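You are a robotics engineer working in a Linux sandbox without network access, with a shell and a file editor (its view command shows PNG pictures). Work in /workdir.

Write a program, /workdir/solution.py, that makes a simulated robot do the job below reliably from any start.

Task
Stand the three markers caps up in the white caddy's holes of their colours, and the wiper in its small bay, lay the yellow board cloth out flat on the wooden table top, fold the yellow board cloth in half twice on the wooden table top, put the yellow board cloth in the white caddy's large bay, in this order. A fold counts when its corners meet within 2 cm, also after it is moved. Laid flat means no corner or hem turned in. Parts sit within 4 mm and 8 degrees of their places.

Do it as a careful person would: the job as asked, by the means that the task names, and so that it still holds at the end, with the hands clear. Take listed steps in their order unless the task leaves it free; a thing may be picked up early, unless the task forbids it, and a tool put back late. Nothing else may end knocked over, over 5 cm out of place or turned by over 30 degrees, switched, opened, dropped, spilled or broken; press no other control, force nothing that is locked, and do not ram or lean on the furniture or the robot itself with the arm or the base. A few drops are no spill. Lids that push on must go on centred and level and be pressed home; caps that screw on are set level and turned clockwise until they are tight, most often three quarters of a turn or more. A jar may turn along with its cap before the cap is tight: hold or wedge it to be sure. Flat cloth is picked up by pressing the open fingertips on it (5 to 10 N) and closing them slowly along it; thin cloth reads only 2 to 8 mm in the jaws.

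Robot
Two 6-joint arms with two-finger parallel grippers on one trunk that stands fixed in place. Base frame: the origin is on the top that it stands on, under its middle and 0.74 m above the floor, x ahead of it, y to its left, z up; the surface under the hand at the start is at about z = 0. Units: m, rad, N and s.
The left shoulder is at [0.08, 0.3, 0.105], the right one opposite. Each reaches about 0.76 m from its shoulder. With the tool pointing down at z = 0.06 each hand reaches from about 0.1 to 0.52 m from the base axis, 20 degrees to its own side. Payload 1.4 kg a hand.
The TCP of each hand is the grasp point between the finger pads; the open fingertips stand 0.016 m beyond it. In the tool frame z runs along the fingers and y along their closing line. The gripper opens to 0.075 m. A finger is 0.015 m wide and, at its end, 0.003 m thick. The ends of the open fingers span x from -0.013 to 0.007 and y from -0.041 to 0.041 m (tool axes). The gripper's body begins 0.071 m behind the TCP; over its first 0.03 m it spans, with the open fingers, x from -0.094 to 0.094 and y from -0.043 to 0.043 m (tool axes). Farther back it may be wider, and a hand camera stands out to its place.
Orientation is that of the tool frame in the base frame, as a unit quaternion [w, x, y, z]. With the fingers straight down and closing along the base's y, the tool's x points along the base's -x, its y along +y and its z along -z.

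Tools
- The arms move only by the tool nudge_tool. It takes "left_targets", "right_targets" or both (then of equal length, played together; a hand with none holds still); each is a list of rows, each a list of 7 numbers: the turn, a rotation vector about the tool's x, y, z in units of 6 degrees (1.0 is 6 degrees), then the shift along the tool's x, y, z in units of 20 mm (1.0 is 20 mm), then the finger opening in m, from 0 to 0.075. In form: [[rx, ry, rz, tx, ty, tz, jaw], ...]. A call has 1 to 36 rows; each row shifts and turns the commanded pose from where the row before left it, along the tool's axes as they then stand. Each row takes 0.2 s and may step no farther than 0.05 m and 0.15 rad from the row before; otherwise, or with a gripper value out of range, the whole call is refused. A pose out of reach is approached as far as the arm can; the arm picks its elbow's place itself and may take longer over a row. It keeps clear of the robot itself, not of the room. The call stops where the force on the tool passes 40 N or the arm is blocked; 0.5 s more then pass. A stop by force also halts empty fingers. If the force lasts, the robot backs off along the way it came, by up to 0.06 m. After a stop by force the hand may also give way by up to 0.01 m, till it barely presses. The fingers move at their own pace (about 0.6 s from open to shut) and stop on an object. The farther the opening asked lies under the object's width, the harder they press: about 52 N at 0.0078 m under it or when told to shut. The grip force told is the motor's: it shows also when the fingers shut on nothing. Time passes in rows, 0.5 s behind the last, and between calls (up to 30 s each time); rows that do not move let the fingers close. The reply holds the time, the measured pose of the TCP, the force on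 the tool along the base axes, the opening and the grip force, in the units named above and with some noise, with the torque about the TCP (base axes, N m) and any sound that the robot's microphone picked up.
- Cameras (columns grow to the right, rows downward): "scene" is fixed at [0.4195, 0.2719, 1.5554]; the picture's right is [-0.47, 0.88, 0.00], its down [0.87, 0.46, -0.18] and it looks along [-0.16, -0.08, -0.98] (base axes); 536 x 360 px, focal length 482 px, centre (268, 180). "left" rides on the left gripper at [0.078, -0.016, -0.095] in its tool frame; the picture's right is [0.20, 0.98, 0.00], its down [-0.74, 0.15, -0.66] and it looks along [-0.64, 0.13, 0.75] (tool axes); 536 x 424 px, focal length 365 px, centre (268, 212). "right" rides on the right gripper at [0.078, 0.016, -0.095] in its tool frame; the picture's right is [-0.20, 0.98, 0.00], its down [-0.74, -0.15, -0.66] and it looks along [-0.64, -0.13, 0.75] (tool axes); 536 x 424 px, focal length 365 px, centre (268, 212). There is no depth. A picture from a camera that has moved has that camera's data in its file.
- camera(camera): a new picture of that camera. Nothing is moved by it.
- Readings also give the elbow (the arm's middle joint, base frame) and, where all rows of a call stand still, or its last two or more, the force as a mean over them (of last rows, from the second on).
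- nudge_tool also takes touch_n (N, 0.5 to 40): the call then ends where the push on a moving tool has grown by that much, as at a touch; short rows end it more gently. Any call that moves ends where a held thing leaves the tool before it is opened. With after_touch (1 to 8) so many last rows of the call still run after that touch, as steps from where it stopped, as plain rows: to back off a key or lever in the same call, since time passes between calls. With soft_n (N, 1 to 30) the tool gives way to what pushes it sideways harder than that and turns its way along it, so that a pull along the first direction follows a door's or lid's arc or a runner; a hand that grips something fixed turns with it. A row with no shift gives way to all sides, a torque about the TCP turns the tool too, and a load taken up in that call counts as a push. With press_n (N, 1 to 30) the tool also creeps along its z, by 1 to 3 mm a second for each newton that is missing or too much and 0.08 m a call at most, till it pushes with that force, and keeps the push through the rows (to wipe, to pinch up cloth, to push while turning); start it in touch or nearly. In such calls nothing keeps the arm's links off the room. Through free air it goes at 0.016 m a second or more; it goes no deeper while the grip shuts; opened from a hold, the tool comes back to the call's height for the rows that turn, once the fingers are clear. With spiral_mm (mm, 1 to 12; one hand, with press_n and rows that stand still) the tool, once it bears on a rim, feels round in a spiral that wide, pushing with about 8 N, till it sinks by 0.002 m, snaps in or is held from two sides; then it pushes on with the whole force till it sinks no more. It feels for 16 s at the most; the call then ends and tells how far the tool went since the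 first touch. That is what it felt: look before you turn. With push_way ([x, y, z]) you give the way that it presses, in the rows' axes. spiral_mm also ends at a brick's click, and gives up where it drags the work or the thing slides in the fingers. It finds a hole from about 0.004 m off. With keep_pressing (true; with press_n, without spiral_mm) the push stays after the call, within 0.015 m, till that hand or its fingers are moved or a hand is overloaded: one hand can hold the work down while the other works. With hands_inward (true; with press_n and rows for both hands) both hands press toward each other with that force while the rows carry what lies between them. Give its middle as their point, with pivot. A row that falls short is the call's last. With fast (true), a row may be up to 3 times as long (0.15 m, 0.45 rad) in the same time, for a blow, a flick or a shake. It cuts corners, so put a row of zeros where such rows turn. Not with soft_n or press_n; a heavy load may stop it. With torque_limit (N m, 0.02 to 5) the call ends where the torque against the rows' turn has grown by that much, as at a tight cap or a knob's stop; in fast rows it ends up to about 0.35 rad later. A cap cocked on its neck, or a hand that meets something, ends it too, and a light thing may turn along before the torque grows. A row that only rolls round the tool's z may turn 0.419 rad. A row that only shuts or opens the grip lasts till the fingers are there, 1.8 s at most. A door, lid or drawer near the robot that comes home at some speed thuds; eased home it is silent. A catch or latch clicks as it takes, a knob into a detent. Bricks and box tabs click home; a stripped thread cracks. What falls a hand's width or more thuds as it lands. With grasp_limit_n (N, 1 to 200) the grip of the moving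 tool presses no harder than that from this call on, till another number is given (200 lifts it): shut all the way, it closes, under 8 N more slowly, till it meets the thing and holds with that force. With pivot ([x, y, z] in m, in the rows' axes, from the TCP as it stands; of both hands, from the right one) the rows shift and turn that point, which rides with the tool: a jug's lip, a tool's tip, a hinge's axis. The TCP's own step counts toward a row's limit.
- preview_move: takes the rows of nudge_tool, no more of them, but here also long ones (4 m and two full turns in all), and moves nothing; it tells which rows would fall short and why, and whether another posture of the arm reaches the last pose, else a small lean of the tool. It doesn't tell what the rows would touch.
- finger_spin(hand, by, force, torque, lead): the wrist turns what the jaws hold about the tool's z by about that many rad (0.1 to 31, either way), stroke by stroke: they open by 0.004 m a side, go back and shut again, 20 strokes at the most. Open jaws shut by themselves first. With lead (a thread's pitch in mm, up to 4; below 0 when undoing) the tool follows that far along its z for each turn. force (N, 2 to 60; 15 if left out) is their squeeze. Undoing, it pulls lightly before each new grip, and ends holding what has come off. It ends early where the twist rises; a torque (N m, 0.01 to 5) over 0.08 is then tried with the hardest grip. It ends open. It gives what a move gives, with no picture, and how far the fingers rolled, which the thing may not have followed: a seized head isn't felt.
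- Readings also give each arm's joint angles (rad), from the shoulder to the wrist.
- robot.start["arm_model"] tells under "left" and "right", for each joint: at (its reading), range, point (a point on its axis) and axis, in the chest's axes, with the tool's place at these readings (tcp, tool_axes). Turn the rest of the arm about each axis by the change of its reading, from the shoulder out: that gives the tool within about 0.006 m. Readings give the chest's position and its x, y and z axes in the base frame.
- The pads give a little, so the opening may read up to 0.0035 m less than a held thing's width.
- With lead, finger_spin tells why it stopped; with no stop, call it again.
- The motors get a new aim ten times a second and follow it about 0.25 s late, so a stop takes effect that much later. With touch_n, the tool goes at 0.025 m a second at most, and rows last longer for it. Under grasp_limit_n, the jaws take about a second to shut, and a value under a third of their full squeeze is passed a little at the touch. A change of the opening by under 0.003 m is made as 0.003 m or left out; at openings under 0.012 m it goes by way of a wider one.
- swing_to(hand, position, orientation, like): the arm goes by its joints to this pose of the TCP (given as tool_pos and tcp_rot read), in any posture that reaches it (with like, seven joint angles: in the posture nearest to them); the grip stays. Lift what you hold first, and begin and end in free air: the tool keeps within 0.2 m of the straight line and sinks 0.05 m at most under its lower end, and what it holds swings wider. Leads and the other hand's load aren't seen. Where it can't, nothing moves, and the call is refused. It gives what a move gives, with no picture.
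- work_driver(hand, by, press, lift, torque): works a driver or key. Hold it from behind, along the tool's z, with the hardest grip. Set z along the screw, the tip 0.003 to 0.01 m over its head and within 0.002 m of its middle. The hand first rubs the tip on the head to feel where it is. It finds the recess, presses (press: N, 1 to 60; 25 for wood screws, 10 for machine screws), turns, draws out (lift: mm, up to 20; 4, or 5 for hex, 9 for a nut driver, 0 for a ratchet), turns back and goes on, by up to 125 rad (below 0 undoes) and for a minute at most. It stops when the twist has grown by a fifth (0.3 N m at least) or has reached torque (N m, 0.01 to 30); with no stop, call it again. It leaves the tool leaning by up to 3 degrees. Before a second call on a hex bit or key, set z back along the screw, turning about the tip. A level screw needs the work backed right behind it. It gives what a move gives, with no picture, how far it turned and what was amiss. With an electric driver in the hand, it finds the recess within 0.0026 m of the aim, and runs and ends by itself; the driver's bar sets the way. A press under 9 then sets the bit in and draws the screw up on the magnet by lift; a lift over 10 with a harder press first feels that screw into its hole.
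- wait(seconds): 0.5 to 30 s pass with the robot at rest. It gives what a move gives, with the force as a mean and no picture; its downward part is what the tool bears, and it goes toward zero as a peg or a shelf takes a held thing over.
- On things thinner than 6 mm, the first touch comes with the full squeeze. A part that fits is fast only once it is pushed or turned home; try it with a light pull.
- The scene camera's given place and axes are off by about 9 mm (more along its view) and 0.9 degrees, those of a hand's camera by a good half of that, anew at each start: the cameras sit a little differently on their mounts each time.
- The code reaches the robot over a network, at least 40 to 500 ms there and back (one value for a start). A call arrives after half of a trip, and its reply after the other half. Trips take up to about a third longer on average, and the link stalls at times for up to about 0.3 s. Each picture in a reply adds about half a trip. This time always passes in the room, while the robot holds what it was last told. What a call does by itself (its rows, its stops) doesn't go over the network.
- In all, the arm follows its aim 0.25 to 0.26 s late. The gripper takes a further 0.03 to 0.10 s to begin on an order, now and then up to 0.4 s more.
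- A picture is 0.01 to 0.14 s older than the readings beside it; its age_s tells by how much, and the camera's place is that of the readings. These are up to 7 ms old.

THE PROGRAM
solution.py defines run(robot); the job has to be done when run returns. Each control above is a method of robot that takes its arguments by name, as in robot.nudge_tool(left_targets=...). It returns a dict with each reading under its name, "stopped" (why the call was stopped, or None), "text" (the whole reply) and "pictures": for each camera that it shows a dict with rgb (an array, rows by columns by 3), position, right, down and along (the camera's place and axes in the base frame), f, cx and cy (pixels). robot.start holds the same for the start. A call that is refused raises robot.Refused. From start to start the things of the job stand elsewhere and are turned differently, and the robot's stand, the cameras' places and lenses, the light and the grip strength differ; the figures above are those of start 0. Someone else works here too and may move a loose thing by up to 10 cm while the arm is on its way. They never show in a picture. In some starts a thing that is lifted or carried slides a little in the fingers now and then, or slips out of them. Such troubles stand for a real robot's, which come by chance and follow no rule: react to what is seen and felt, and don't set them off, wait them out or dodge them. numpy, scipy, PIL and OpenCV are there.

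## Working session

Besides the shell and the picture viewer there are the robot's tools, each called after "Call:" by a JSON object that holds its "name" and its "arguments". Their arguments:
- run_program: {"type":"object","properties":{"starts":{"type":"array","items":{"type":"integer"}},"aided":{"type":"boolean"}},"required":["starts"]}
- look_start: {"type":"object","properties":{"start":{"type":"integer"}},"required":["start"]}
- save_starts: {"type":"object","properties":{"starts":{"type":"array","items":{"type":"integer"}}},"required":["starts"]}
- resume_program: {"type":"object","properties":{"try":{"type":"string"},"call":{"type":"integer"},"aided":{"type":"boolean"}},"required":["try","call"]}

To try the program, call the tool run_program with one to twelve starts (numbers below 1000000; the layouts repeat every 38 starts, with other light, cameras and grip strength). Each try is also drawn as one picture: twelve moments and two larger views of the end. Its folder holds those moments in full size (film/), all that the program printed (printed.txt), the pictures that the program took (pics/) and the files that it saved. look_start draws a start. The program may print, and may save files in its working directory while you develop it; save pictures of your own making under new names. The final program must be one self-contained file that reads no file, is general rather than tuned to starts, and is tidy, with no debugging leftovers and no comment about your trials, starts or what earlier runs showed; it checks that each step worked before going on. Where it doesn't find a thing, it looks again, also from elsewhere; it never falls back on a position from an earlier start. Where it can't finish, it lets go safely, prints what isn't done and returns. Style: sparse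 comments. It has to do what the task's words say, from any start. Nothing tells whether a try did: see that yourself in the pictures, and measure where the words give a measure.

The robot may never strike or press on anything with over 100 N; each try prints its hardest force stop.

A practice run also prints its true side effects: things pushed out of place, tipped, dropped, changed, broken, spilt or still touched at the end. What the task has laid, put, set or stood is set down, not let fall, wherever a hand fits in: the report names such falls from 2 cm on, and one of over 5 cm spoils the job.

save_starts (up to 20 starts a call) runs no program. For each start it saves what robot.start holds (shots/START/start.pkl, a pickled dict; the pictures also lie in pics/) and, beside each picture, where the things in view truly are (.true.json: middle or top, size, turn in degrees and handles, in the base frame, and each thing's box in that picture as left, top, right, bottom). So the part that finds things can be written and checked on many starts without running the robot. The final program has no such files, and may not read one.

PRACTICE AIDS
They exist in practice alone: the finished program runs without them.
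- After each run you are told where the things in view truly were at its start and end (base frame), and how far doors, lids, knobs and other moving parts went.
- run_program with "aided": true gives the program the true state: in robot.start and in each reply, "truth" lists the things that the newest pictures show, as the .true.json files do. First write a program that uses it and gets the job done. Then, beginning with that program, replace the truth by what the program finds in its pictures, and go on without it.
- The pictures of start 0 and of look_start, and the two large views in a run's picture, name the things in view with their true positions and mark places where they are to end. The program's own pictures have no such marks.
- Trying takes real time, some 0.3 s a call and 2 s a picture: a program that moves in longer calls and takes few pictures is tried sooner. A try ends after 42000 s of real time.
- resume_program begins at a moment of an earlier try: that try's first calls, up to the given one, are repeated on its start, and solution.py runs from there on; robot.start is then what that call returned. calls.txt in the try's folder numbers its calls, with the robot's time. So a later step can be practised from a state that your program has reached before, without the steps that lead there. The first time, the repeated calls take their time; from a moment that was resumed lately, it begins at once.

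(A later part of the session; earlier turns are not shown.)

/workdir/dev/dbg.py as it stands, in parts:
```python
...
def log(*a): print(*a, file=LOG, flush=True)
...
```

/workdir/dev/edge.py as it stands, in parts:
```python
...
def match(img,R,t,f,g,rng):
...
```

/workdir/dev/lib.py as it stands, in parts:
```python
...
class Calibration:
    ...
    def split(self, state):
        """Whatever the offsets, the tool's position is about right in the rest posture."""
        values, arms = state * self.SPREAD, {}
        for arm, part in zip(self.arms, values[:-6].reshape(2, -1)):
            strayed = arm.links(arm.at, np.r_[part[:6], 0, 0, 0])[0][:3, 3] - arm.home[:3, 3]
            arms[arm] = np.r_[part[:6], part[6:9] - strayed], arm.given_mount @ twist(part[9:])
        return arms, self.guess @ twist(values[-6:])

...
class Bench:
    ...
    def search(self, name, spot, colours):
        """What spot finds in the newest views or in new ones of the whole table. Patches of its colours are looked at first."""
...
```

Call:
{"name": "run_program", "arguments": {"starts": [21,22,23,24,25,26,27,28,29,30,31,32], "aided": true}}

```text
start 21: the program ran to its end; ended at 770 s after 407 calls; force stops 0; side effects: none; picture: runs/052_start21/film.png
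truly, at the start (base frame, m): red board marker middle [0.402, 0.384, 0.01], turned 89.0 degrees; green board marker middle [0.363, 0.246, 0.01], turned 86.0 degrees; blue board marker middle [0.304, 0.321, 0.01], turned 107.0 degrees; orange board wiper middle [0.367, 0.522, 0.015], turned 172.0 degrees; yellow board cloth middle [0.189, 0.436, 0.018], its own corners [[0.189, 0.353, 0.001], [0.083, 0.466, 0.002], [0.147, 0.486, 0.019], [0.291, 0.414, 0.001]], 29% lying open; wooden table top top [0.151, 0.035, 0.0], turned 90.0 degrees; white caddy's large bay top [0.36, 0.665, 0.005], turned 90.0 degrees; blue t-shirt middle [0.267, -0.162, 0.025], its own corners (two of the hem, then the upper outer ends) [[0.353, -0.161, 0.002], [0.269, -0.129, 0.014], [0.29, -0.261, 0.001], [0.283, -0.088, 0.001]], the middle of its top edge [0.201, -0.249, 0.003], 19% lying open; folded blue t-shirt middle [0.315, -0.532, 0.031], turned 91.0 degrees; folded blue t-shirt middle [0.307, -0.537, 0.01], turned 89.0 degrees; white caddy middle [0.303, 0.665, 0.025], turned 90.0 degrees
truly, at the end (base frame, m): red board marker middle [0.172, 0.605, 0.072], turned 4.0 degrees; green board marker middle [0.172, 0.664, 0.072], turned -1.0 degrees; blue board marker middle [0.172, 0.726, 0.072], turned 6.0 degrees; orange board wiper middle [0.231, 0.666, 0.02], turned -90.0 degrees; yellow board cloth middle [0.25, 0.125, 0.015], its own corners [[0.284, 0.126, 0.001], [0.277, 0.284, 0.01], [0.314, 0.032, 0.001], [0.243, 0.016, 0.016]], 36% lying open; wooden table top top [0.151, 0.035, 0.0], turned 90.0 degrees; white caddy's large bay top [0.36, 0.665, 0.005], turned 90.0 degrees; blue t-shirt middle [0.267, -0.162, 0.025], its own corners (two of the hem, then the upper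 outer ends) [[0.353, -0.161, 0.002], [0.269, -0.129, 0.014], [0.29, -0.261, 0.001], [0.283, -0.088, 0.001]], the middle of its top edge [0.201, -0.249, 0.003], 19% lying open; white caddy middle [0.303, 0.665, 0.025], turned 90.0 degrees; folded blue t-shirt middle [0.315, -0.532, 0.031], turned 91.0 degrees; folded blue t-shirt middle [0.307, -0.537, 0.01], turned 89.0 degrees
Stopped: time. Not done: spreading, folding and stowing the cloth.

start 22: the program ran to its end; ended at 773 s after 452 calls; force stops 0; side effects: none; picture: runs/052_start22/film.png
truly, at the start (base frame, m): red board marker middle [0.36, 0.376, 0.01], turned 94.0 degrees; green board marker middle [0.258, 0.295, 0.01], turned 130.0 degrees; blue board marker middle [0.389, 0.441, 0.01], turned 76.0 degrees; orange board wiper middle [0.349, 0.519, 0.015], turned 174.0 degrees; yellow board cloth middle [0.189, 0.436, 0.018], its own corners [[0.189, 0.353, 0.001], [0.083, 0.466, 0.002], [0.147, 0.486, 0.019], [0.291, 0.414, 0.001]], 29% lying open; wooden table top top [0.151, 0.035, 0.0], turned 90.0 degrees; white caddy's large bay top [0.36, 0.665, 0.005], turned 90.0 degrees; blue t-shirt middle [0.267, -0.162, 0.025], its own corners (two of the hem, then the upper outer ends) [[0.353, -0.161, 0.002], [0.269, -0.129, 0.014], [0.29, -0.261, 0.001], [0.283, -0.088, 0.001]], the middle of its top edge [0.201, -0.249, 0.003], 19% lying open; folded blue t-shirt middle [0.315, -0.532, 0.031], turned 91.0 degrees; folded blue t-shirt middle [0.307, -0.537, 0.01], turned 89.0 degrees; white caddy middle [0.303, 0.665, 0.025], turned 90.0 degrees
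truly, at the end (base frame, m): red board marker middle [0.172, 0.605, 0.072], turned -1.0 degrees; green board marker middle [0.173, 0.664, 0.072], turned -6.0 degrees; blue board marker middle [0.172, 0.726, 0.072], turned 2.0 degrees; orange board wiper middle [0.23, 0.664, 0.02], turned -89.0 degrees; yellow board cloth middle [0.395, 0.121, 0.004], its own corners [[0.475, -0.02, 0.001], [0.461, 0.261, 0.003], [0.461, 0.262, 0.001], [0.444, -0.031, 0.001]], 49% lying open; wooden table top top [0.151, 0.035, 0.0], turned 90.0 degrees; white caddy's large bay top [0.36, 0.665, 0.005], turned 90.0 degrees; blue t-shirt middle [0.267, -0.162, 0.025], its own corners (two of the hem, then the upper outer ends) [[0.353, -0.161, 0.002], [0.269, -0.129, 0.014], [0.29, -0.261, 0.001], [0.283, -0.088, 0.001]], the middle of its top edge [0.201, -0.249, 0.003], 19% lying open; white caddy middle [0.303, 0.665, 0.025], turned 90.0 degrees; folded blue t-shirt middle [0.315, -0.532, 0.031], turned 91.0 degrees; folded blue t-shirt middle [0.307, -0.537, 0.01], turned 89.0 degrees
Stopped: time. Not done: spreading, folding and stowing the cloth.

start 23: the program ran to its end; ended at 420 s after 286 calls; force stops 2, the hardest at 44 N; side effects: board cloth on the floor; picture: runs/052_start23/film.png
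truly, at the start (base frame, m): red board marker middle [0.379, 0.379, 0.01], turned 90.0 degrees; green board marker middle [0.273, 0.309, 0.01], turned 90.0 degrees; blue board marker middle [0.405, 0.439, 0.01], turned 97.0 degrees; orange board wiper middle [0.407, 0.508, 0.015], turned -179.0 degrees; yellow board cloth middle [0.189, 0.436, 0.018], its own corners [[0.189, 0.353, 0.001], [0.083, 0.466, 0.002], [0.147, 0.486, 0.019], [0.291, 0.414, 0.001]], 29% lying open; wooden table top top [0.151, 0.035, 0.0], turned 90.0 degrees; white caddy's large bay top [0.36, 0.665, 0.005], turned 90.0 degrees; blue t-shirt middle [0.267, -0.162, 0.025], its own corners (two of the hem, then the upper outer ends) [[0.353, -0.161, 0.002], [0.269, -0.129, 0.014], [0.29, -0.261, 0.001], [0.283, -0.088, 0.001]], the middle of its top edge [0.201, -0.249, 0.003], 19% lying open; folded blue t-shirt middle [0.315, -0.532, 0.031], turned 91.0 degrees; folded blue t-shirt middle [0.307, -0.537, 0.01], turned 89.0 degrees; white caddy middle [0.303, 0.665, 0.025], turned 90.0 degrees
truly, at the end (base frame, m): red board marker middle [0.178, 0.603, 0.072], turned -7.0 degrees; green board marker middle [0.18, 0.662, 0.072], turned -10.0 degrees; blue board marker middle [0.178, 0.725, 0.072], turned 1.0 degrees; orange board wiper middle [0.236, 0.666, 0.02], turned -90.0 degrees; wooden table top top [0.151, 0.035, 0.0], turned 90.0 degrees; white caddy's large bay top [0.366, 0.665, 0.005], turned 90.0 degrees; blue t-shirt middle [0.267, -0.161, 0.025], its own corners (two of the hem, then the upper outer ends) [[0.353, -0.16, 0.002], [0.269, -0.129, 0.014], [0.29, -0.261, 0.001], [0.283, -0.088, 0.001]], the middle of its top edge [0.201, -0.249, 0.003], 19% lying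 open; white caddy middle [0.31, 0.664, 0.025], turned 90.0 degrees; folded blue t-shirt middle [0.315, -0.532, 0.031], turned 91.0 degrees; folded blue t-shirt middle [0.307, -0.537, 0.01], turned 89.0 degrees
Stopped: the cloth was not found. Not done: spreading, folding and stowing the cloth.

start 24: the program ran to its end; ended at 800 s after 517 calls; force stops 0; side effects: none; picture: runs/052_start24/film.png
truly, at the start (base frame, m): red board marker middle [0.326, 0.249, 0.01], turned 92.0 degrees; green board marker middle [0.412, 0.3, 0.01], turned 91.0 degrees; blue board marker middle [0.399, 0.405, 0.01], turned 109.0 degrees; orange board wiper middle [0.391, 0.494, 0.015], turned 174.0 degrees; yellow board cloth middle [0.189, 0.436, 0.018], its own corners [[0.189, 0.353, 0.001], [0.083, 0.466, 0.002], [0.147, 0.486, 0.019], [0.291, 0.414, 0.001]], 29% lying open; wooden table top top [0.151, 0.035, 0.0], turned 90.0 degrees; white caddy's large bay top [0.36, 0.665, 0.005], turned 90.0 degrees; blue t-shirt middle [0.267, -0.162, 0.025], its own corners (two of the hem, then the upper outer ends) [[0.353, -0.161, 0.002], [0.269, -0.129, 0.014], [0.29, -0.261, 0.001], [0.283, -0.088, 0.001]], the middle of its top edge [0.201, -0.249, 0.003], 19% lying open; folded blue t-shirt middle [0.315, -0.532, 0.031], turned 91.0 degrees; folded blue t-shirt middle [0.307, -0.537, 0.01], turned 89.0 degrees; white caddy middle [0.303, 0.665, 0.025], turned 90.0 degrees
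truly, at the end (base frame, m): green board marker middle [0.173, 0.664, 0.072], turned 7.0 degrees; blue board marker middle [0.173, 0.724, 0.072], turned 6.0 degrees; orange board wiper middle [0.231, 0.666, 0.02], turned -90.0 degrees; yellow board cloth middle [0.303, 0.124, 0.004], its own corners [[0.37, -0.06, 0.006], [0.211, 0.037, 0.009], [0.227, 0.307, 0.018], [0.477, 0.191, 0.01]], 84% lying open; wooden table top top [0.151, 0.035, 0.0], turned 90.0 degrees; white caddy's large bay top [0.36, 0.665, 0.005], turned 90.0 degrees; blue t-shirt middle [0.267, -0.162, 0.025], its own corners (two of the hem, then the upper outer ends) [[0.353, -0.161, 0.002], [0.269, -0.129, 0.014], [0.29, -0.261, 0.001], [0.283, -0.088, 0.001]], the middle of its top edge [0.201, -0.249, 0.003], 19% lying open; white caddy middle [0.304, 0.665, 0.025], turned 90.0 degrees; folded blue t-shirt middle [0.315, -0.532, 0.031], turned 91.0 degrees; folded blue t-shirt middle [0.307, -0.537, 0.01], turned 89.0 degrees
Stopped: time. Not done: spreading, folding and stowing the cloth.

start 25: the program ran to its end; ended at 804 s after 527 calls; force stops 0; side effects: none; picture: runs/052_start25/film.png
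truly, at the start (base frame, m): red board marker middle [0.386, 0.388, 0.01], turned 93.0 degrees; green board marker middle [0.389, 0.216, 0.01], turned 81.0 degrees; blue board marker middle [0.266, 0.306, 0.01], turned 120.0 degrees; orange board wiper middle [0.362, 0.518, 0.015], turned -174.0 degrees; yellow board cloth middle [0.189, 0.436, 0.018], its own corners [[0.189, 0.353, 0.001], [0.083, 0.466, 0.002], [0.147, 0.486, 0.019], [0.291, 0.414, 0.001]], 29% lying open; wooden table top top [0.151, 0.035, 0.0], turned 90.0 degrees; white caddy's large bay top [0.36, 0.665, 0.005], turned 90.0 degrees; blue t-shirt middle [0.267, -0.162, 0.025], its own corners (two of the hem, then the upper outer ends) [[0.353, -0.161, 0.002], [0.269, -0.129, 0.014], [0.29, -0.261, 0.001], [0.283, -0.088, 0.001]], the middle of its top edge [0.201, -0.249, 0.003], 19% lying open; folded blue t-shirt middle [0.315, -0.532, 0.031], turned 91.0 degrees; folded blue t-shirt middle [0.307, -0.537, 0.01], turned 89.0 degrees; white caddy middle [0.303, 0.665, 0.025], turned 90.0 degrees
truly, at the end (base frame, m): red board marker middle [0.173, 0.604, 0.072], turned -1.0 degrees; green board marker middle [0.173, 0.664, 0.072], turned -1.0 degrees; blue board marker middle [0.173, 0.724, 0.072], turned -6.0 degrees; orange board wiper middle [0.231, 0.665, 0.02], turned -90.0 degrees; yellow board cloth middle [0.329, 0.137, 0.003], its own corners [[0.207, 0.001, 0.004], [0.209, 0.275, 0.01], [0.49, 0.27, 0.001], [0.446, -0.018, 0.001]], 91% lying open; wooden table top top [0.151, 0.035, 0.0], turned 90.0 degrees; white caddy's large bay top [0.36, 0.665, 0.005], turned 90.0 degrees; blue t-shirt middle [0.267, -0.162, 0.025], its own corners (two of the hem, then the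 upper outer ends) [[0.353, -0.161, 0.002], [0.269, -0.129, 0.014], [0.29, -0.261, 0.001], [0.283, -0.088, 0.001]], the middle of its top edge [0.201, -0.249, 0.003], 19% lying open; white caddy middle [0.304, 0.665, 0.025], turned 90.0 degrees; folded blue t-shirt middle [0.315, -0.532, 0.031], turned 91.0 degrees; folded blue t-shirt middle [0.307, -0.537, 0.01], turned 89.0 degrees
Stopped: time. Not done: spreading, folding and stowing the cloth.

start 26: the program ran to its end; ended at 791 s after 502 calls; force stops 0; side effects: none; picture: runs/052_start26/film.png
truly, at the start (base frame, m): red board marker middle [0.408, 0.269, 0.01], turned 113.0 degrees; green board marker middle [0.352, 0.357, 0.01], turned 85.0 degrees; blue board marker middle [0.408, 0.423, 0.01], turned 103.0 degrees; orange board wiper middle [0.373, 0.502, 0.015], turned -176.0 degrees; yellow board cloth middle [0.189, 0.436, 0.018], its own corners [[0.189, 0.353, 0.001], [0.083, 0.466, 0.002], [0.147, 0.486, 0.019], [0.291, 0.414, 0.001]], 29% lying open; wooden table top top [0.151, 0.035, 0.0], turned 90.0 degrees; white caddy's large bay top [0.36, 0.665, 0.005], turned 90.0 degrees; blue t-shirt middle [0.267, -0.162, 0.025], its own corners (two of the hem, then the upper outer ends) [[0.353, -0.161, 0.002], [0.269, -0.129, 0.014], [0.29, -0.261, 0.001], [0.283, -0.088, 0.001]], the middle of its top edge [0.201, -0.249, 0.003], 19% lying open; folded blue t-shirt middle [0.315, -0.532, 0.031], turned 91.0 degrees; folded blue t-shirt middle [0.307, -0.537, 0.01], turned 89.0 degrees; white caddy middle [0.303, 0.665, 0.025], turned 90.0 degrees
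truly, at the end (base frame, m): red board marker middle [0.173, 0.604, 0.072], turned -1.0 degrees; green board marker middle [0.173, 0.664, 0.072], turned -1.0 degrees; blue board marker middle [0.173, 0.724, 0.072], turned -3.0 degrees; orange board wiper middle [0.23, 0.664, 0.02], turned -91.0 degrees; yellow board cloth middle [0.323, 0.136, 0.008], its own corners [[0.182, 0.041, 0.001], [0.209, 0.235, 0.006], [0.5, 0.207, 0.002], [0.402, 0.181, 0.001]], 47% lying open; wooden table top top [0.151, 0.035, 0.0], turned 90.0 degrees; white caddy's large bay top [0.36, 0.665, 0.005], turned 90.0 degrees; blue t-shirt middle [0.267, -0.162, 0.025], its own corners (two of the hem, then the upper outer ends) [[0.353, -0.161, 0.002], [0.269, -0.129, 0.014], [0.29, -0.261, 0.001], [0.283, -0.088, 0.001]], the middle of its top edge [0.201, -0.249, 0.003], 19% lying open; white caddy middle [0.304, 0.665, 0.025], turned 90.0 degrees; folded blue t-shirt middle [0.315, -0.532, 0.031], turned 91.0 degrees; folded blue t-shirt middle [0.307, -0.537, 0.01], turned 89.0 degrees
Stopped: time. Not done: spreading, folding and stowing the cloth.

start 27: the program ran to its end; ended at 829 s after 527 calls; force stops 0; side effects: none; picture: runs/052_start27/film.png
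truly, at the start (base frame, m): red board marker middle [0.386, 0.375, 0.01], turned 91.0 degrees; green board marker middle [0.344, 0.248, 0.01], turned 113.0 degrees; blue board marker middle [0.384, 0.425, 0.01], turned 98.0 degrees; orange board wiper middle [0.344, 0.503, 0.015], turned -155.0 degrees; yellow board cloth middle [0.189, 0.436, 0.018], its own corners [[0.189, 0.353, 0.001], [0.083, 0.466, 0.002], [0.147, 0.486, 0.019], [0.291, 0.414, 0.001]], 29% lying open; wooden table top top [0.151, 0.035, 0.0], turned 90.0 degrees; white caddy's large bay top [0.36, 0.665, 0.005], turned 90.0 degrees; blue t-shirt middle [0.267, -0.162, 0.025], its own corners (two of the hem, then the upper outer ends) [[0.353, -0.161, 0.002], [0.269, -0.129, 0.014], [0.29, -0.261, 0.001], [0.283, -0.088, 0.001]], the middle of its top edge [0.201, -0.249, 0.003], 19% lying open; folded blue t-shirt middle [0.315, -0.532, 0.031], turned 91.0 degrees; folded blue t-shirt middle [0.307, -0.537, 0.01], turned 89.0 degrees; white caddy middle [0.303, 0.665, 0.025], turned 90.0 degrees
truly, at the end (base frame, m): red board marker middle [0.172, 0.604, 0.072], turned 4.0 degrees; green board marker middle [0.173, 0.666, 0.072], turned 7.0 degrees; blue board marker middle [0.172, 0.726, 0.072], turned 5.0 degrees; orange board wiper middle [0.229, 0.664, 0.02], turned -89.0 degrees; yellow board cloth middle [0.286, 0.129, 0.003], its own corners [[0.388, -0.046, 0.001], [0.457, 0.238, 0.001], [0.182, 0.295, 0.005], [0.193, 0.011, 0.003]], 88% lying open; wooden table top top [0.151, 0.035, 0.0], turned 90.0 degrees; white caddy's large bay top [0.36, 0.665, 0.005], turned 90.0 degrees; blue t-shirt middle [0.267, -0.162, 0.025], its own corners (two of the hem, then the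 upper outer ends) [[0.353, -0.161, 0.002], [0.269, -0.129, 0.014], [0.29, -0.261, 0.001], [0.283, -0.088, 0.001]], the middle of its top edge [0.201, -0.249, 0.003], 19% lying open; white caddy middle [0.303, 0.665, 0.025], turned 90.0 degrees; folded blue t-shirt middle [0.315, -0.532, 0.031], turned 91.0 degrees; folded blue t-shirt middle [0.307, -0.537, 0.01], turned 89.0 degrees
Stopped: time. Not done: spreading, folding and stowing the cloth.

start 28: the program ran to its end; ended at 746 s after 409 calls; force stops 0; side effects: none; picture: runs/052_start28/film.png
truly, at the start (base frame, m): red board marker middle [0.39, 0.39, 0.01], turned 97.0 degrees; green board marker middle [0.293, 0.292, 0.01], turned 89.0 degrees; blue board marker middle [0.382, 0.44, 0.01], turned 89.0 degrees; orange board wiper middle [0.42, 0.512, 0.015], turned 166.0 degrees; yellow board cloth middle [0.189, 0.436, 0.018], its own corners [[0.189, 0.353, 0.001], [0.083, 0.466, 0.002], [0.147, 0.486, 0.019], [0.291, 0.414, 0.001]], 29% lying open; wooden table top top [0.151, 0.035, 0.0], turned 90.0 degrees; white caddy's large bay top [0.36, 0.665, 0.005], turned 90.0 degrees; white caddy middle [0.303, 0.665, 0.025], turned 90.0 degrees; blue t-shirt middle [0.267, -0.162, 0.025], its own corners (two of the hem, then the upper outer ends) [[0.353, -0.161, 0.002], [0.269, -0.129, 0.014], [0.29, -0.261, 0.001], [0.283, -0.088, 0.001]], the middle of its top edge [0.201, -0.249, 0.003], 19% lying open; folded blue t-shirt middle [0.315, -0.532, 0.031], turned 91.0 degrees; folded blue t-shirt middle [0.307, -0.537, 0.01], turned 89.0 degrees
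truly, at the end (base frame, m): red board marker middle [0.173, 0.604, 0.072], turned 3.0 degrees; green board marker middle [0.173, 0.666, 0.072], turned 4.0 degrees; blue board marker middle [0.173, 0.726, 0.072], turned 7.0 degrees; orange board wiper middle [0.231, 0.664, 0.02], turned -90.0 degrees; yellow board cloth middle [0.363, 0.668, 0.01], its own corners [[0.431, 0.618, 0.018], [0.411, 0.592, 0.01], [0.445, 0.602, 0.006], [0.451, 0.608, 0.006]], 29% lying open; wooden table top top [0.151, 0.035, 0.0], turned 90.0 degrees; white caddy's large bay top [0.36, 0.665, 0.005], turned 90.0 degrees; blue t-shirt middle [0.267, -0.162, 0.025], its own corners (two of the hem, then the upper outer ends) [[0.353, -0.161, 0.002], [0.269, -0.129, 0.014], [0.29, -0.261, 0.001], [0.283, -0.088, 0.001]], the middle of its top edge [0.201, -0.249, 0.003], 19% lying open; white caddy middle [0.304, 0.665, 0.025], turned 90.0 degrees; folded blue t-shirt middle [0.315, -0.532, 0.031], turned 91.0 degrees; folded blue t-shirt middle [0.307, -0.537, 0.01], turned 89.0 degrees

start 29: the program ran to its end; ended at 818 s after 474 calls; force stops 0; side effects: none; picture: runs/052_start29/film.png
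truly, at the start (base frame, m): red board marker middle [0.402, 0.377, 0.01], turned 89.0 degrees; green board marker middle [0.288, 0.24, 0.01], turned 92.0 degrees; blue board marker middle [0.38, 0.432, 0.01], turned 93.0 degrees; orange board wiper middle [0.422, 0.496, 0.015], turned 164.0 degrees; yellow board cloth middle [0.189, 0.436, 0.018], its own corners [[0.189, 0.353, 0.001], [0.083, 0.466, 0.002], [0.147, 0.486, 0.019], [0.291, 0.414, 0.001]], 29% lying open; wooden table top top [0.151, 0.035, 0.0], turned 90.0 degrees; white caddy's large bay top [0.36, 0.665, 0.005], turned 90.0 degrees; blue t-shirt middle [0.267, -0.162, 0.025], its own corners (two of the hem, then the upper outer ends) [[0.353, -0.161, 0.002], [0.269, -0.129, 0.014], [0.29, -0.261, 0.001], [0.283, -0.088, 0.001]], the middle of its top edge [0.201, -0.249, 0.003], 19% lying open; folded blue t-shirt middle [0.315, -0.532, 0.031], turned 91.0 degrees; folded blue t-shirt middle [0.307, -0.537, 0.01], turned 89.0 degrees; white caddy middle [0.303, 0.665, 0.025], turned 90.0 degrees
truly, at the end (base frame, m): red board marker middle [0.173, 0.605, 0.072], turned 3.0 degrees; green board marker middle [0.168, 0.666, 0.072], turned 9.0 degrees; blue board marker middle [0.173, 0.726, 0.072], turned 6.0 degrees; orange board wiper middle [0.23, 0.664, 0.02], turned -90.0 degrees; yellow board cloth middle [0.414, 0.152, 0.004], its own corners [[0.483, 0.296, 0.004], [0.467, 0.005, 0.001], [0.482, 0.008, 0.002], [0.493, 0.267, 0.001]], 49% lying open; wooden table top top [0.151, 0.035, 0.0], turned 90.0 degrees; white caddy's large bay top [0.36, 0.665, 0.005], turned 90.0 degrees; blue t-shirt middle [0.267, -0.162, 0.025], its own corners (two of the hem, then the upper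 outer ends) [[0.353, -0.161, 0.002], [0.269, -0.129, 0.014], [0.29, -0.261, 0.001], [0.283, -0.088, 0.001]], the middle of its top edge [0.201, -0.249, 0.003], 19% lying open; white caddy middle [0.304, 0.665, 0.025], turned 90.0 degrees; folded blue t-shirt middle [0.315, -0.532, 0.031], turned 91.0 degrees; folded blue t-shirt middle [0.307, -0.537, 0.01], turned 89.0 degrees
Stopped: time. Not done: spreading, folding and stowing the cloth.

start 30: the program ran to its end; ended at 630 s after 386 calls; force stops 0; side effects: none; picture: runs/052_start30/film.png
truly, at the start (base frame, m): red board marker middle [0.405, 0.385, 0.01], turned 86.0 degrees; green board marker middle [0.374, 0.261, 0.01], turned 97.0 degrees; blue board marker middle [0.396, 0.436, 0.01], turned 91.0 degrees; orange board wiper middle [0.418, 0.504, 0.015], turned -172.0 degrees; yellow board cloth middle [0.189, 0.436, 0.018], its own corners [[0.189, 0.353, 0.001], [0.083, 0.466, 0.002], [0.147, 0.486, 0.019], [0.291, 0.414, 0.001]], 29% lying open; wooden table top top [0.151, 0.035, 0.0], turned 90.0 degrees; white caddy's large bay top [0.36, 0.665, 0.005], turned 90.0 degrees; blue t-shirt middle [0.267, -0.162, 0.025], its own corners (two of the hem, then the upper outer ends) [[0.353, -0.161, 0.002], [0.269, -0.129, 0.014], [0.29, -0.261, 0.001], [0.283, -0.088, 0.001]], the middle of its top edge [0.201, -0.249, 0.003], 19% lying open; folded blue t-shirt middle [0.315, -0.532, 0.031], turned 91.0 degrees; folded blue t-shirt middle [0.307, -0.537, 0.01], turned 89.0 degrees; white caddy middle [0.303, 0.665, 0.025], turned 90.0 degrees
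truly, at the end (base frame, m): red board marker middle [0.172, 0.605, 0.072], turned -2.0 degrees; green board marker middle [0.172, 0.665, 0.072], turned -4.0 degrees; blue board marker middle [0.171, 0.725, 0.072], turned 3.0 degrees; orange board wiper middle [0.229, 0.664, 0.02], turned -90.0 degrees; yellow board cloth middle [0.364, 0.671, 0.01], its own corners [[0.425, 0.594, 0.006], [0.443, 0.608, 0.008], [0.444, 0.605, 0.016], [0.415, 0.646, 0.024]], 26% lying open; wooden table top top [0.151, 0.035, 0.0], turned 90.0 degrees; white caddy's large bay top [0.36, 0.665, 0.005], turned 90.0 degrees; blue t-shirt middle [0.267, -0.162, 0.025], its own corners (two of the hem, then the upper outer ends) [[0.353, -0.161, 0.002], [0.269, -0.129, 0.014], [0.29, -0.261, 0.001], [0.283, -0.088, 0.001]], the middle of its top edge [0.201, -0.249, 0.003], 19% lying open; white caddy middle [0.303, 0.665, 0.025], turned 90.0 degrees; folded blue t-shirt middle [0.315, -0.532, 0.031], turned 91.0 degrees; folded blue t-shirt middle [0.307, -0.537, 0.01], turned 89.0 degrees

start 31: the program ran to its end; ended at 779 s after 475 calls; force stops 0; side effects: none; picture: runs/052_start31/film.png
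truly, at the start (base frame, m): red board marker middle [0.383, 0.383, 0.01], turned 93.0 degrees; green board marker middle [0.272, 0.309, 0.01], turned 82.0 degrees; blue board marker middle [0.383, 0.433, 0.01], turned 93.0 degrees; orange board wiper middle [0.39, 0.499, 0.015], turned 164.0 degrees; yellow board cloth middle [0.189, 0.436, 0.018], its own corners [[0.189, 0.353, 0.001], [0.083, 0.466, 0.002], [0.147, 0.486, 0.019], [0.291, 0.414, 0.001]], 29% lying open; wooden table top top [0.151, 0.035, 0.0], turned 90.0 degrees; white caddy's large bay top [0.36, 0.665, 0.005], turned 90.0 degrees; blue t-shirt middle [0.267, -0.162, 0.025], its own corners (two of the hem, then the upper outer ends) [[0.353, -0.161, 0.002], [0.269, -0.129, 0.014], [0.29, -0.261, 0.001], [0.283, -0.088, 0.001]], the middle of its top edge [0.201, -0.249, 0.003], 19% lying open; folded blue t-shirt middle [0.315, -0.532, 0.031], turned 91.0 degrees; folded blue t-shirt middle [0.307, -0.537, 0.01], turned 89.0 degrees; white caddy middle [0.303, 0.665, 0.025], turned 90.0 degrees
truly, at the end (base frame, m): red board marker middle [0.173, 0.606, 0.072], turned 3.0 degrees; green board marker middle [0.173, 0.666, 0.072], turned 9.0 degrees; blue board marker middle [0.173, 0.726, 0.072], turned 6.0 degrees; orange board wiper middle [0.232, 0.665, 0.02], turned -90.0 degrees; yellow board cloth middle [0.287, 0.082, 0.005], its own corners [[0.19, 0.259, 0.002], [0.241, -0.014, 0.015], [0.385, 0.005, 0.001], [0.465, 0.159, 0.013]], 72% lying open; wooden table top top [0.151, 0.035, 0.0], turned 90.0 degrees; white caddy's large bay top [0.361, 0.665, 0.005], turned 90.0 degrees; blue t-shirt middle [0.267, -0.162, 0.025], its own corners (two of the hem, then the upper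 outer ends) [[0.353, -0.161, 0.002], [0.269, -0.129, 0.014], [0.29, -0.261, 0.001], [0.283, -0.088, 0.001]], the middle of its top edge [0.201, -0.249, 0.003], 19% lying open; white caddy middle [0.304, 0.665, 0.025], turned 90.0 degrees; folded blue t-shirt middle [0.315, -0.532, 0.031], turned 91.0 degrees; folded blue t-shirt middle [0.307, -0.537, 0.01], turned 89.0 degrees
Stopped: time. Not done: spreading, folding and stowing the cloth.

start 32: the program ran to its end; ended at 773 s after 481 calls; force stops 0; side effects: none; picture: runs/052_start32/film.png
truly, at the start (base frame, m): red board marker middle [0.402, 0.378, 0.01], turned 94.0 degrees; green board marker middle [0.385, 0.295, 0.01], turned 122.0 degrees; blue board marker middle [0.387, 0.448, 0.01], turned 93.0 degrees; orange board wiper middle [0.333, 0.518, 0.015], turned -168.0 degrees; yellow board cloth middle [0.189, 0.436, 0.018], its own corners [[0.189, 0.353, 0.001], [0.083, 0.466, 0.002], [0.147, 0.486, 0.019], [0.291, 0.414, 0.001]], 29% lying open; wooden table top top [0.151, 0.035, 0.0], turned 90.0 degrees; white caddy's large bay top [0.36, 0.665, 0.005], turned 90.0 degrees; white caddy middle [0.303, 0.665, 0.025], turned 90.0 degrees; blue t-shirt middle [0.267, -0.162, 0.025], its own corners (two of the hem, then the upper outer ends) [[0.353, -0.161, 0.002], [0.269, -0.129, 0.014], [0.29, -0.261, 0.001], [0.283, -0.088, 0.001]], the middle of its top edge [0.201, -0.249, 0.003], 19% lying open; folded blue t-shirt middle [0.315, -0.532, 0.031], turned 91.0 degrees; folded blue t-shirt middle [0.307, -0.537, 0.01], turned 89.0 degrees
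truly, at the end (base frame, m): red board marker middle [0.172, 0.604, 0.072], turned 3.0 degrees; green board marker middle [0.172, 0.666, 0.072], turned 8.0 degrees; blue board marker middle [0.172, 0.725, 0.072], turned 9.0 degrees; orange board wiper middle [0.231, 0.667, 0.02], turned -90.0 degrees; yellow board cloth middle [0.302, 0.123, 0.001], its own corners [[0.481, 0.231, 0.001], [0.409, -0.046, 0.011], [0.123, 0.012, 0.004], [0.199, 0.287, 0.011]], 99% lying open; wooden table top top [0.151, 0.035, 0.0], turned 90.0 degrees; white caddy's large bay top [0.36, 0.665, 0.005], turned 90.0 degrees; blue t-shirt middle [0.267, -0.162, 0.025], its own corners (two of the hem, then the upper outer ends) [[0.353, -0.161, 0.002], [0.269, -0.129, 0.014], [0.29, -0.261, 0.001], [0.283, -0.088, 0.001]], the middle of its top edge [0.201, -0.249, 0.003], 19% lying open; white caddy middle [0.303, 0.665, 0.025], turned 90.0 degrees; folded blue t-shirt middle [0.315, -0.532, 0.031], turned 91.0 degrees; folded blue t-shirt middle [0.307, -0.537, 0.01], turned 89.0 degrees
Stopped: time. Not done: spreading, folding and stowing the cloth.
```

```bash
cd /workdir
cat > dev/sum.py <<'E'
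# one line per cloth event of each start of a run
import sys,re,glob
for d in sorted(glob.glob(f'/workdir/runs/{sys.argv[1]}_start*'),key=lambda s:int(s.split('start')[1])):
    if len(sys.argv)>2 and d.split('start')[1] not in sys.argv[2:]: continue
    out=[]; on=False; t=0
    for l in open(d+'/log.txt'):
        m=re.match(r'\d+ t([\d.]+)',l)
        if m: t=float(m[1])
        if l.startswith('== put_away'): on=True; out.append('t%d'%t)
        if not on:
            if '!!' in l: out.append('!'+l.split('!!')[1].strip()[:34])
            if l.startswith('== move_marker'): out.append('move')
            continue
        if l.startswith('=='): w=l.split(); out.append(f'{w[1]}@{w[3]}') if w[1] not in('put_away',) else None
        elif '!!' in l: out.append('!'+l.split('!!')[1].strip()[:38])
        elif 'TRUTH measured' in l:
            m=re.search(r'\]\], ([\d.]+),',l); out.append('[%s]'%(m[1] if m else '?'))
    print(d.split('start')[1],' '.join(out))
E
python3 dev/sum.py 052
```

```text
21 !pick_marker a thing has moved t232 [0.29] unfurl@125 !catch the hanging corner was not caugh set_down@147 [0.23] unfurl@160 !pinch the cloth has moved set_down@163 [0.23] unfurl@171 !pinch the cloth has moved set_down@174 [0.24] unfurl@182 !carry stopped in row 3 (left hand): th set_down@203 [0.26] unfurl@213 lay@250 [0.54] unfurl@267 !catch the hanging corner was not caugh set_down@289 [0.18] unfurl@300 !catch the hanging corner was not caugh set_down@330 !carry the arm fell short [0.23] unfurl@344 !carry the cloth slipped out set_down@363 [0.17] unfurl@376 !carry stopped in row 3 (right hand): t set_down@397 !put_away time put_back@400 set_down@401
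22 !pick_marker a thing has moved !pick_marker a thing has moved t261 [0.29] unfurl@158 !catch the hanging corner was not caugh set_down@180 [0.2] unfurl@189 lay@226 [0.47] unfurl@241 lay@279 [0.85] take_hem@294 !pinch the left hand cannot reach the c set_down@294 [0.85] take_hem@306 !take_hem the fingers closed on nothing set_down@331 [0.88] take_hem@345 lay@354 [0.86] take_hem@365 !take_hem the fingers closed on nothing set_down@392 [0.91] take_hem@402 !pinch the left hand cannot reach the c set_down@402 [0.91] take_hem@410 lay@419 [0.89] fold_once@430 take_hem@430 !put_away time put_back@445 set_down@446
23 move !pick_wiper the wiper has moved t249 [0.29] unfurl@164 !carry stopped in row 3 (right hand): t set_down@185 [0.3] unfurl@198 !pinch the left hand cannot reach the c set_down@199 [0.35] unfurl@217 !pinch the cloth has moved set_down@220 !search the cloth was not found put_back@278 set_down@279
24 t196 [0.29] unfurl@131 !catch the hanging corner was not caugh set_down@153 [0.24] unfurl@164 !pinch the cloth has moved set_down@167 [0.24] unfurl@175 !catch the hanging corner was not caugh set_down@197 !carry the arm fell short [0.19] unfurl@212 lay@250 [0.59] unfurl@267 !carry the arm fell short set_down@296 [0.28] unfurl@306 !carry stopped in row 3 (right hand): t set_down@327 [0.31] unfurl@338 !catch the hanging corner was not caugh set_down@360 [0.22] unfurl@371 lay@417 !carry the cloth slipped out set_down@418 !carry the arm fell short [0.21] unfurl@430 lay@468 [0.81] take_hem@485 !take_hem the fingers closed on nothing set_down@508 !put_away time put_back@510 set_down@511
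25 !seat_wiper the wiper did not go in t256 [0.29] unfurl@175 !catch the hanging corner was not caugh set_down@197 [0.24] unfurl@209 lay@251 [0.84] take_hem@264 !pinch the left hand cannot reach the c set_down@264 [0.84] take_hem@275 !take_hem the fingers closed on nothing set_down@303 [0.9] take_hem@315 lay@324 [0.95] take_hem@338 lay@354 [0.98] take_hem@373 !pinch the right hand cannot reach the  set_down@373 [0.98] fold_once@383 take_hem@383 [0.6] unfurl@408 !carry the cloth slipped out set_down@429 [0.39] unfurl@439 !carry stopped in row 3 (right hand): t set_down@460 [0.27] unfurl@471 lay@515 !put_away time put_back@520 set_down@521
26 t187 [0.29] unfurl@124 !carry stopped in row 3 (right hand): t set_down@145 [0.32] unfurl@158 lay@190 [0.84] take_hem@205 lay@221 !carry the cloth slipped out set_down@222 [0.4] unfurl@234 !pinch the left hand cannot reach [0.53 set_down@237 [0.4] unfurl@245 !pinch the cloth has moved set_down@255 [0.41] unfurl@263 lay@299 [0.3] unfurl@316 !catch the hanging corner was not caugh set_down@338 [0.24] unfurl@348 !carry stopped in row 3 (right hand): t set_down@369 [0.29] unfurl@378 !catch the hanging corner was not caugh set_down@400 [0.16] unfurl@411 lay@445 [0.52] unfurl@458 lay@490 !put_away time put_back@495 set_down@496
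27 t181 [0.29] unfurl@111 !carry the cloth slipped out set_down@131 !measure an arm was stopped on its way: set_down@138 [0.29] unfurl@147 !catch the right hand cannot reach [0.5 set_down@163 !carry the arm fell short !measure an arm was stopped on its way: set_down@172 [0.39] unfurl@183 !catch the hanging corner was not caugh set_down@217 !carry the arm fell short [0.21] unfurl@229 lay@261 !carry the cloth slipped out set_down@262 !carry the arm fell short [0.35] unfurl@277 !carry the arm fell short set_down@306 [0.37] unfurl@320 !catch the hanging corner was not caugh set_down@342 [0.26] unfurl@351 !catch the hanging corner was not caugh set_down@385 [0.2] unfurl@395 !pinch the cloth has moved set_down@398 [0.2] unfurl@406 !pinch the cloth has moved set_down@409 [0.2] unfurl@417 !catch the hanging corner was not caugh set_down@439 [0.13] unfurl@452 !pinch the cloth has moved set_down@462 [0.14] unfurl@470 !pinch the cloth has moved set_down@473 [0.14] unfurl@481 lay@515 !put_away time put_back@521 set_down@522 !carry the left hand cannot reach [0.17
28 move !pick_marker a thing has moved t294 [0.29] unfurl@163 lay@195 [0.81] take_hem@210 lay@234 [0.99] take_hem@250 !pinch the right hand cannot reach [ 0. set_down@268 [0.99] take_hem@281 lay@290 [1.0] fold_once@308 take_hem@308 !take_hem the fingers closed on nothing set_down@331 [1.0] fold_once@345 take_hem@345 [0.53] fold_again@365 [0.28] stow@387 [0.29]
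29 !pick_marker a thing has moved !seat_wiper the wiper did not go in !seat_wiper the wiper did not go in t366 [0.29] unfurl@231 !catch the hanging corner was not caugh set_down@265 !carry the arm fell short [0.3] unfurl@279 !catch the hanging corner was not caugh set_down@313 !carry the arm fell short [0.2] unfurl@326 !pinch the cloth has moved set_down@329 [0.2] unfurl@337 !pinch the cloth has moved set_down@340 [0.2] unfurl@348 lay@382 [0.93] take_hem@402 !take_hem the fingers closed on nothing set_down@429 [0.97] fold_once@443 take_hem@443 !put_away time put_back@467 set_down@468
30 t226 [0.29] unfurl@139 lay@175 [0.81] take_hem@190 lay@214 [0.98] take_hem@230 lay@246 [0.98] take_hem@262 lay@271 [1.0] take_hem@284 lay@293 [1.0] fold_once@310 take_hem@310 [0.5] fold_again@330 !fold_again only one layer was caught set_down@338 [0.5] fold_again@346 [0.26] stow@364 [0.26]
31 move !seat_wiper the wiper did not go in !seat_wiper the wiper did not go in !seat_wiper the wiper did not go in t459 [0.29] unfurl@292 lay@344 [0.42] unfurl@355 lay@397 [0.71] take_hem@415 !take_hem the fingers closed on nothing set_down@439 [0.71] take_hem@453 lay@462 !put_away time put_back@467 set_down@468
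32 !seat_wiper the wiper did not go in !seat_wiper the wiper did not go in t335 [0.29] unfurl@227 lay@259 [0.82] take_hem@278 lay@288 [1.0] take_hem@304 !pinch the right hand cannot reach the  set_down@304 [1.0] take_hem@319 !pinch the cloth has moved set_down@330 [0.99] take_hem@343 lay@352 [0.98] fold_once@369 take_hem@369 [0.57] unfurl@391 lay@427 [0.97] take_hem@445 !take_hem the fingers closed on nothing set_down@472 !put_away time put_back@474 set_down@475
```

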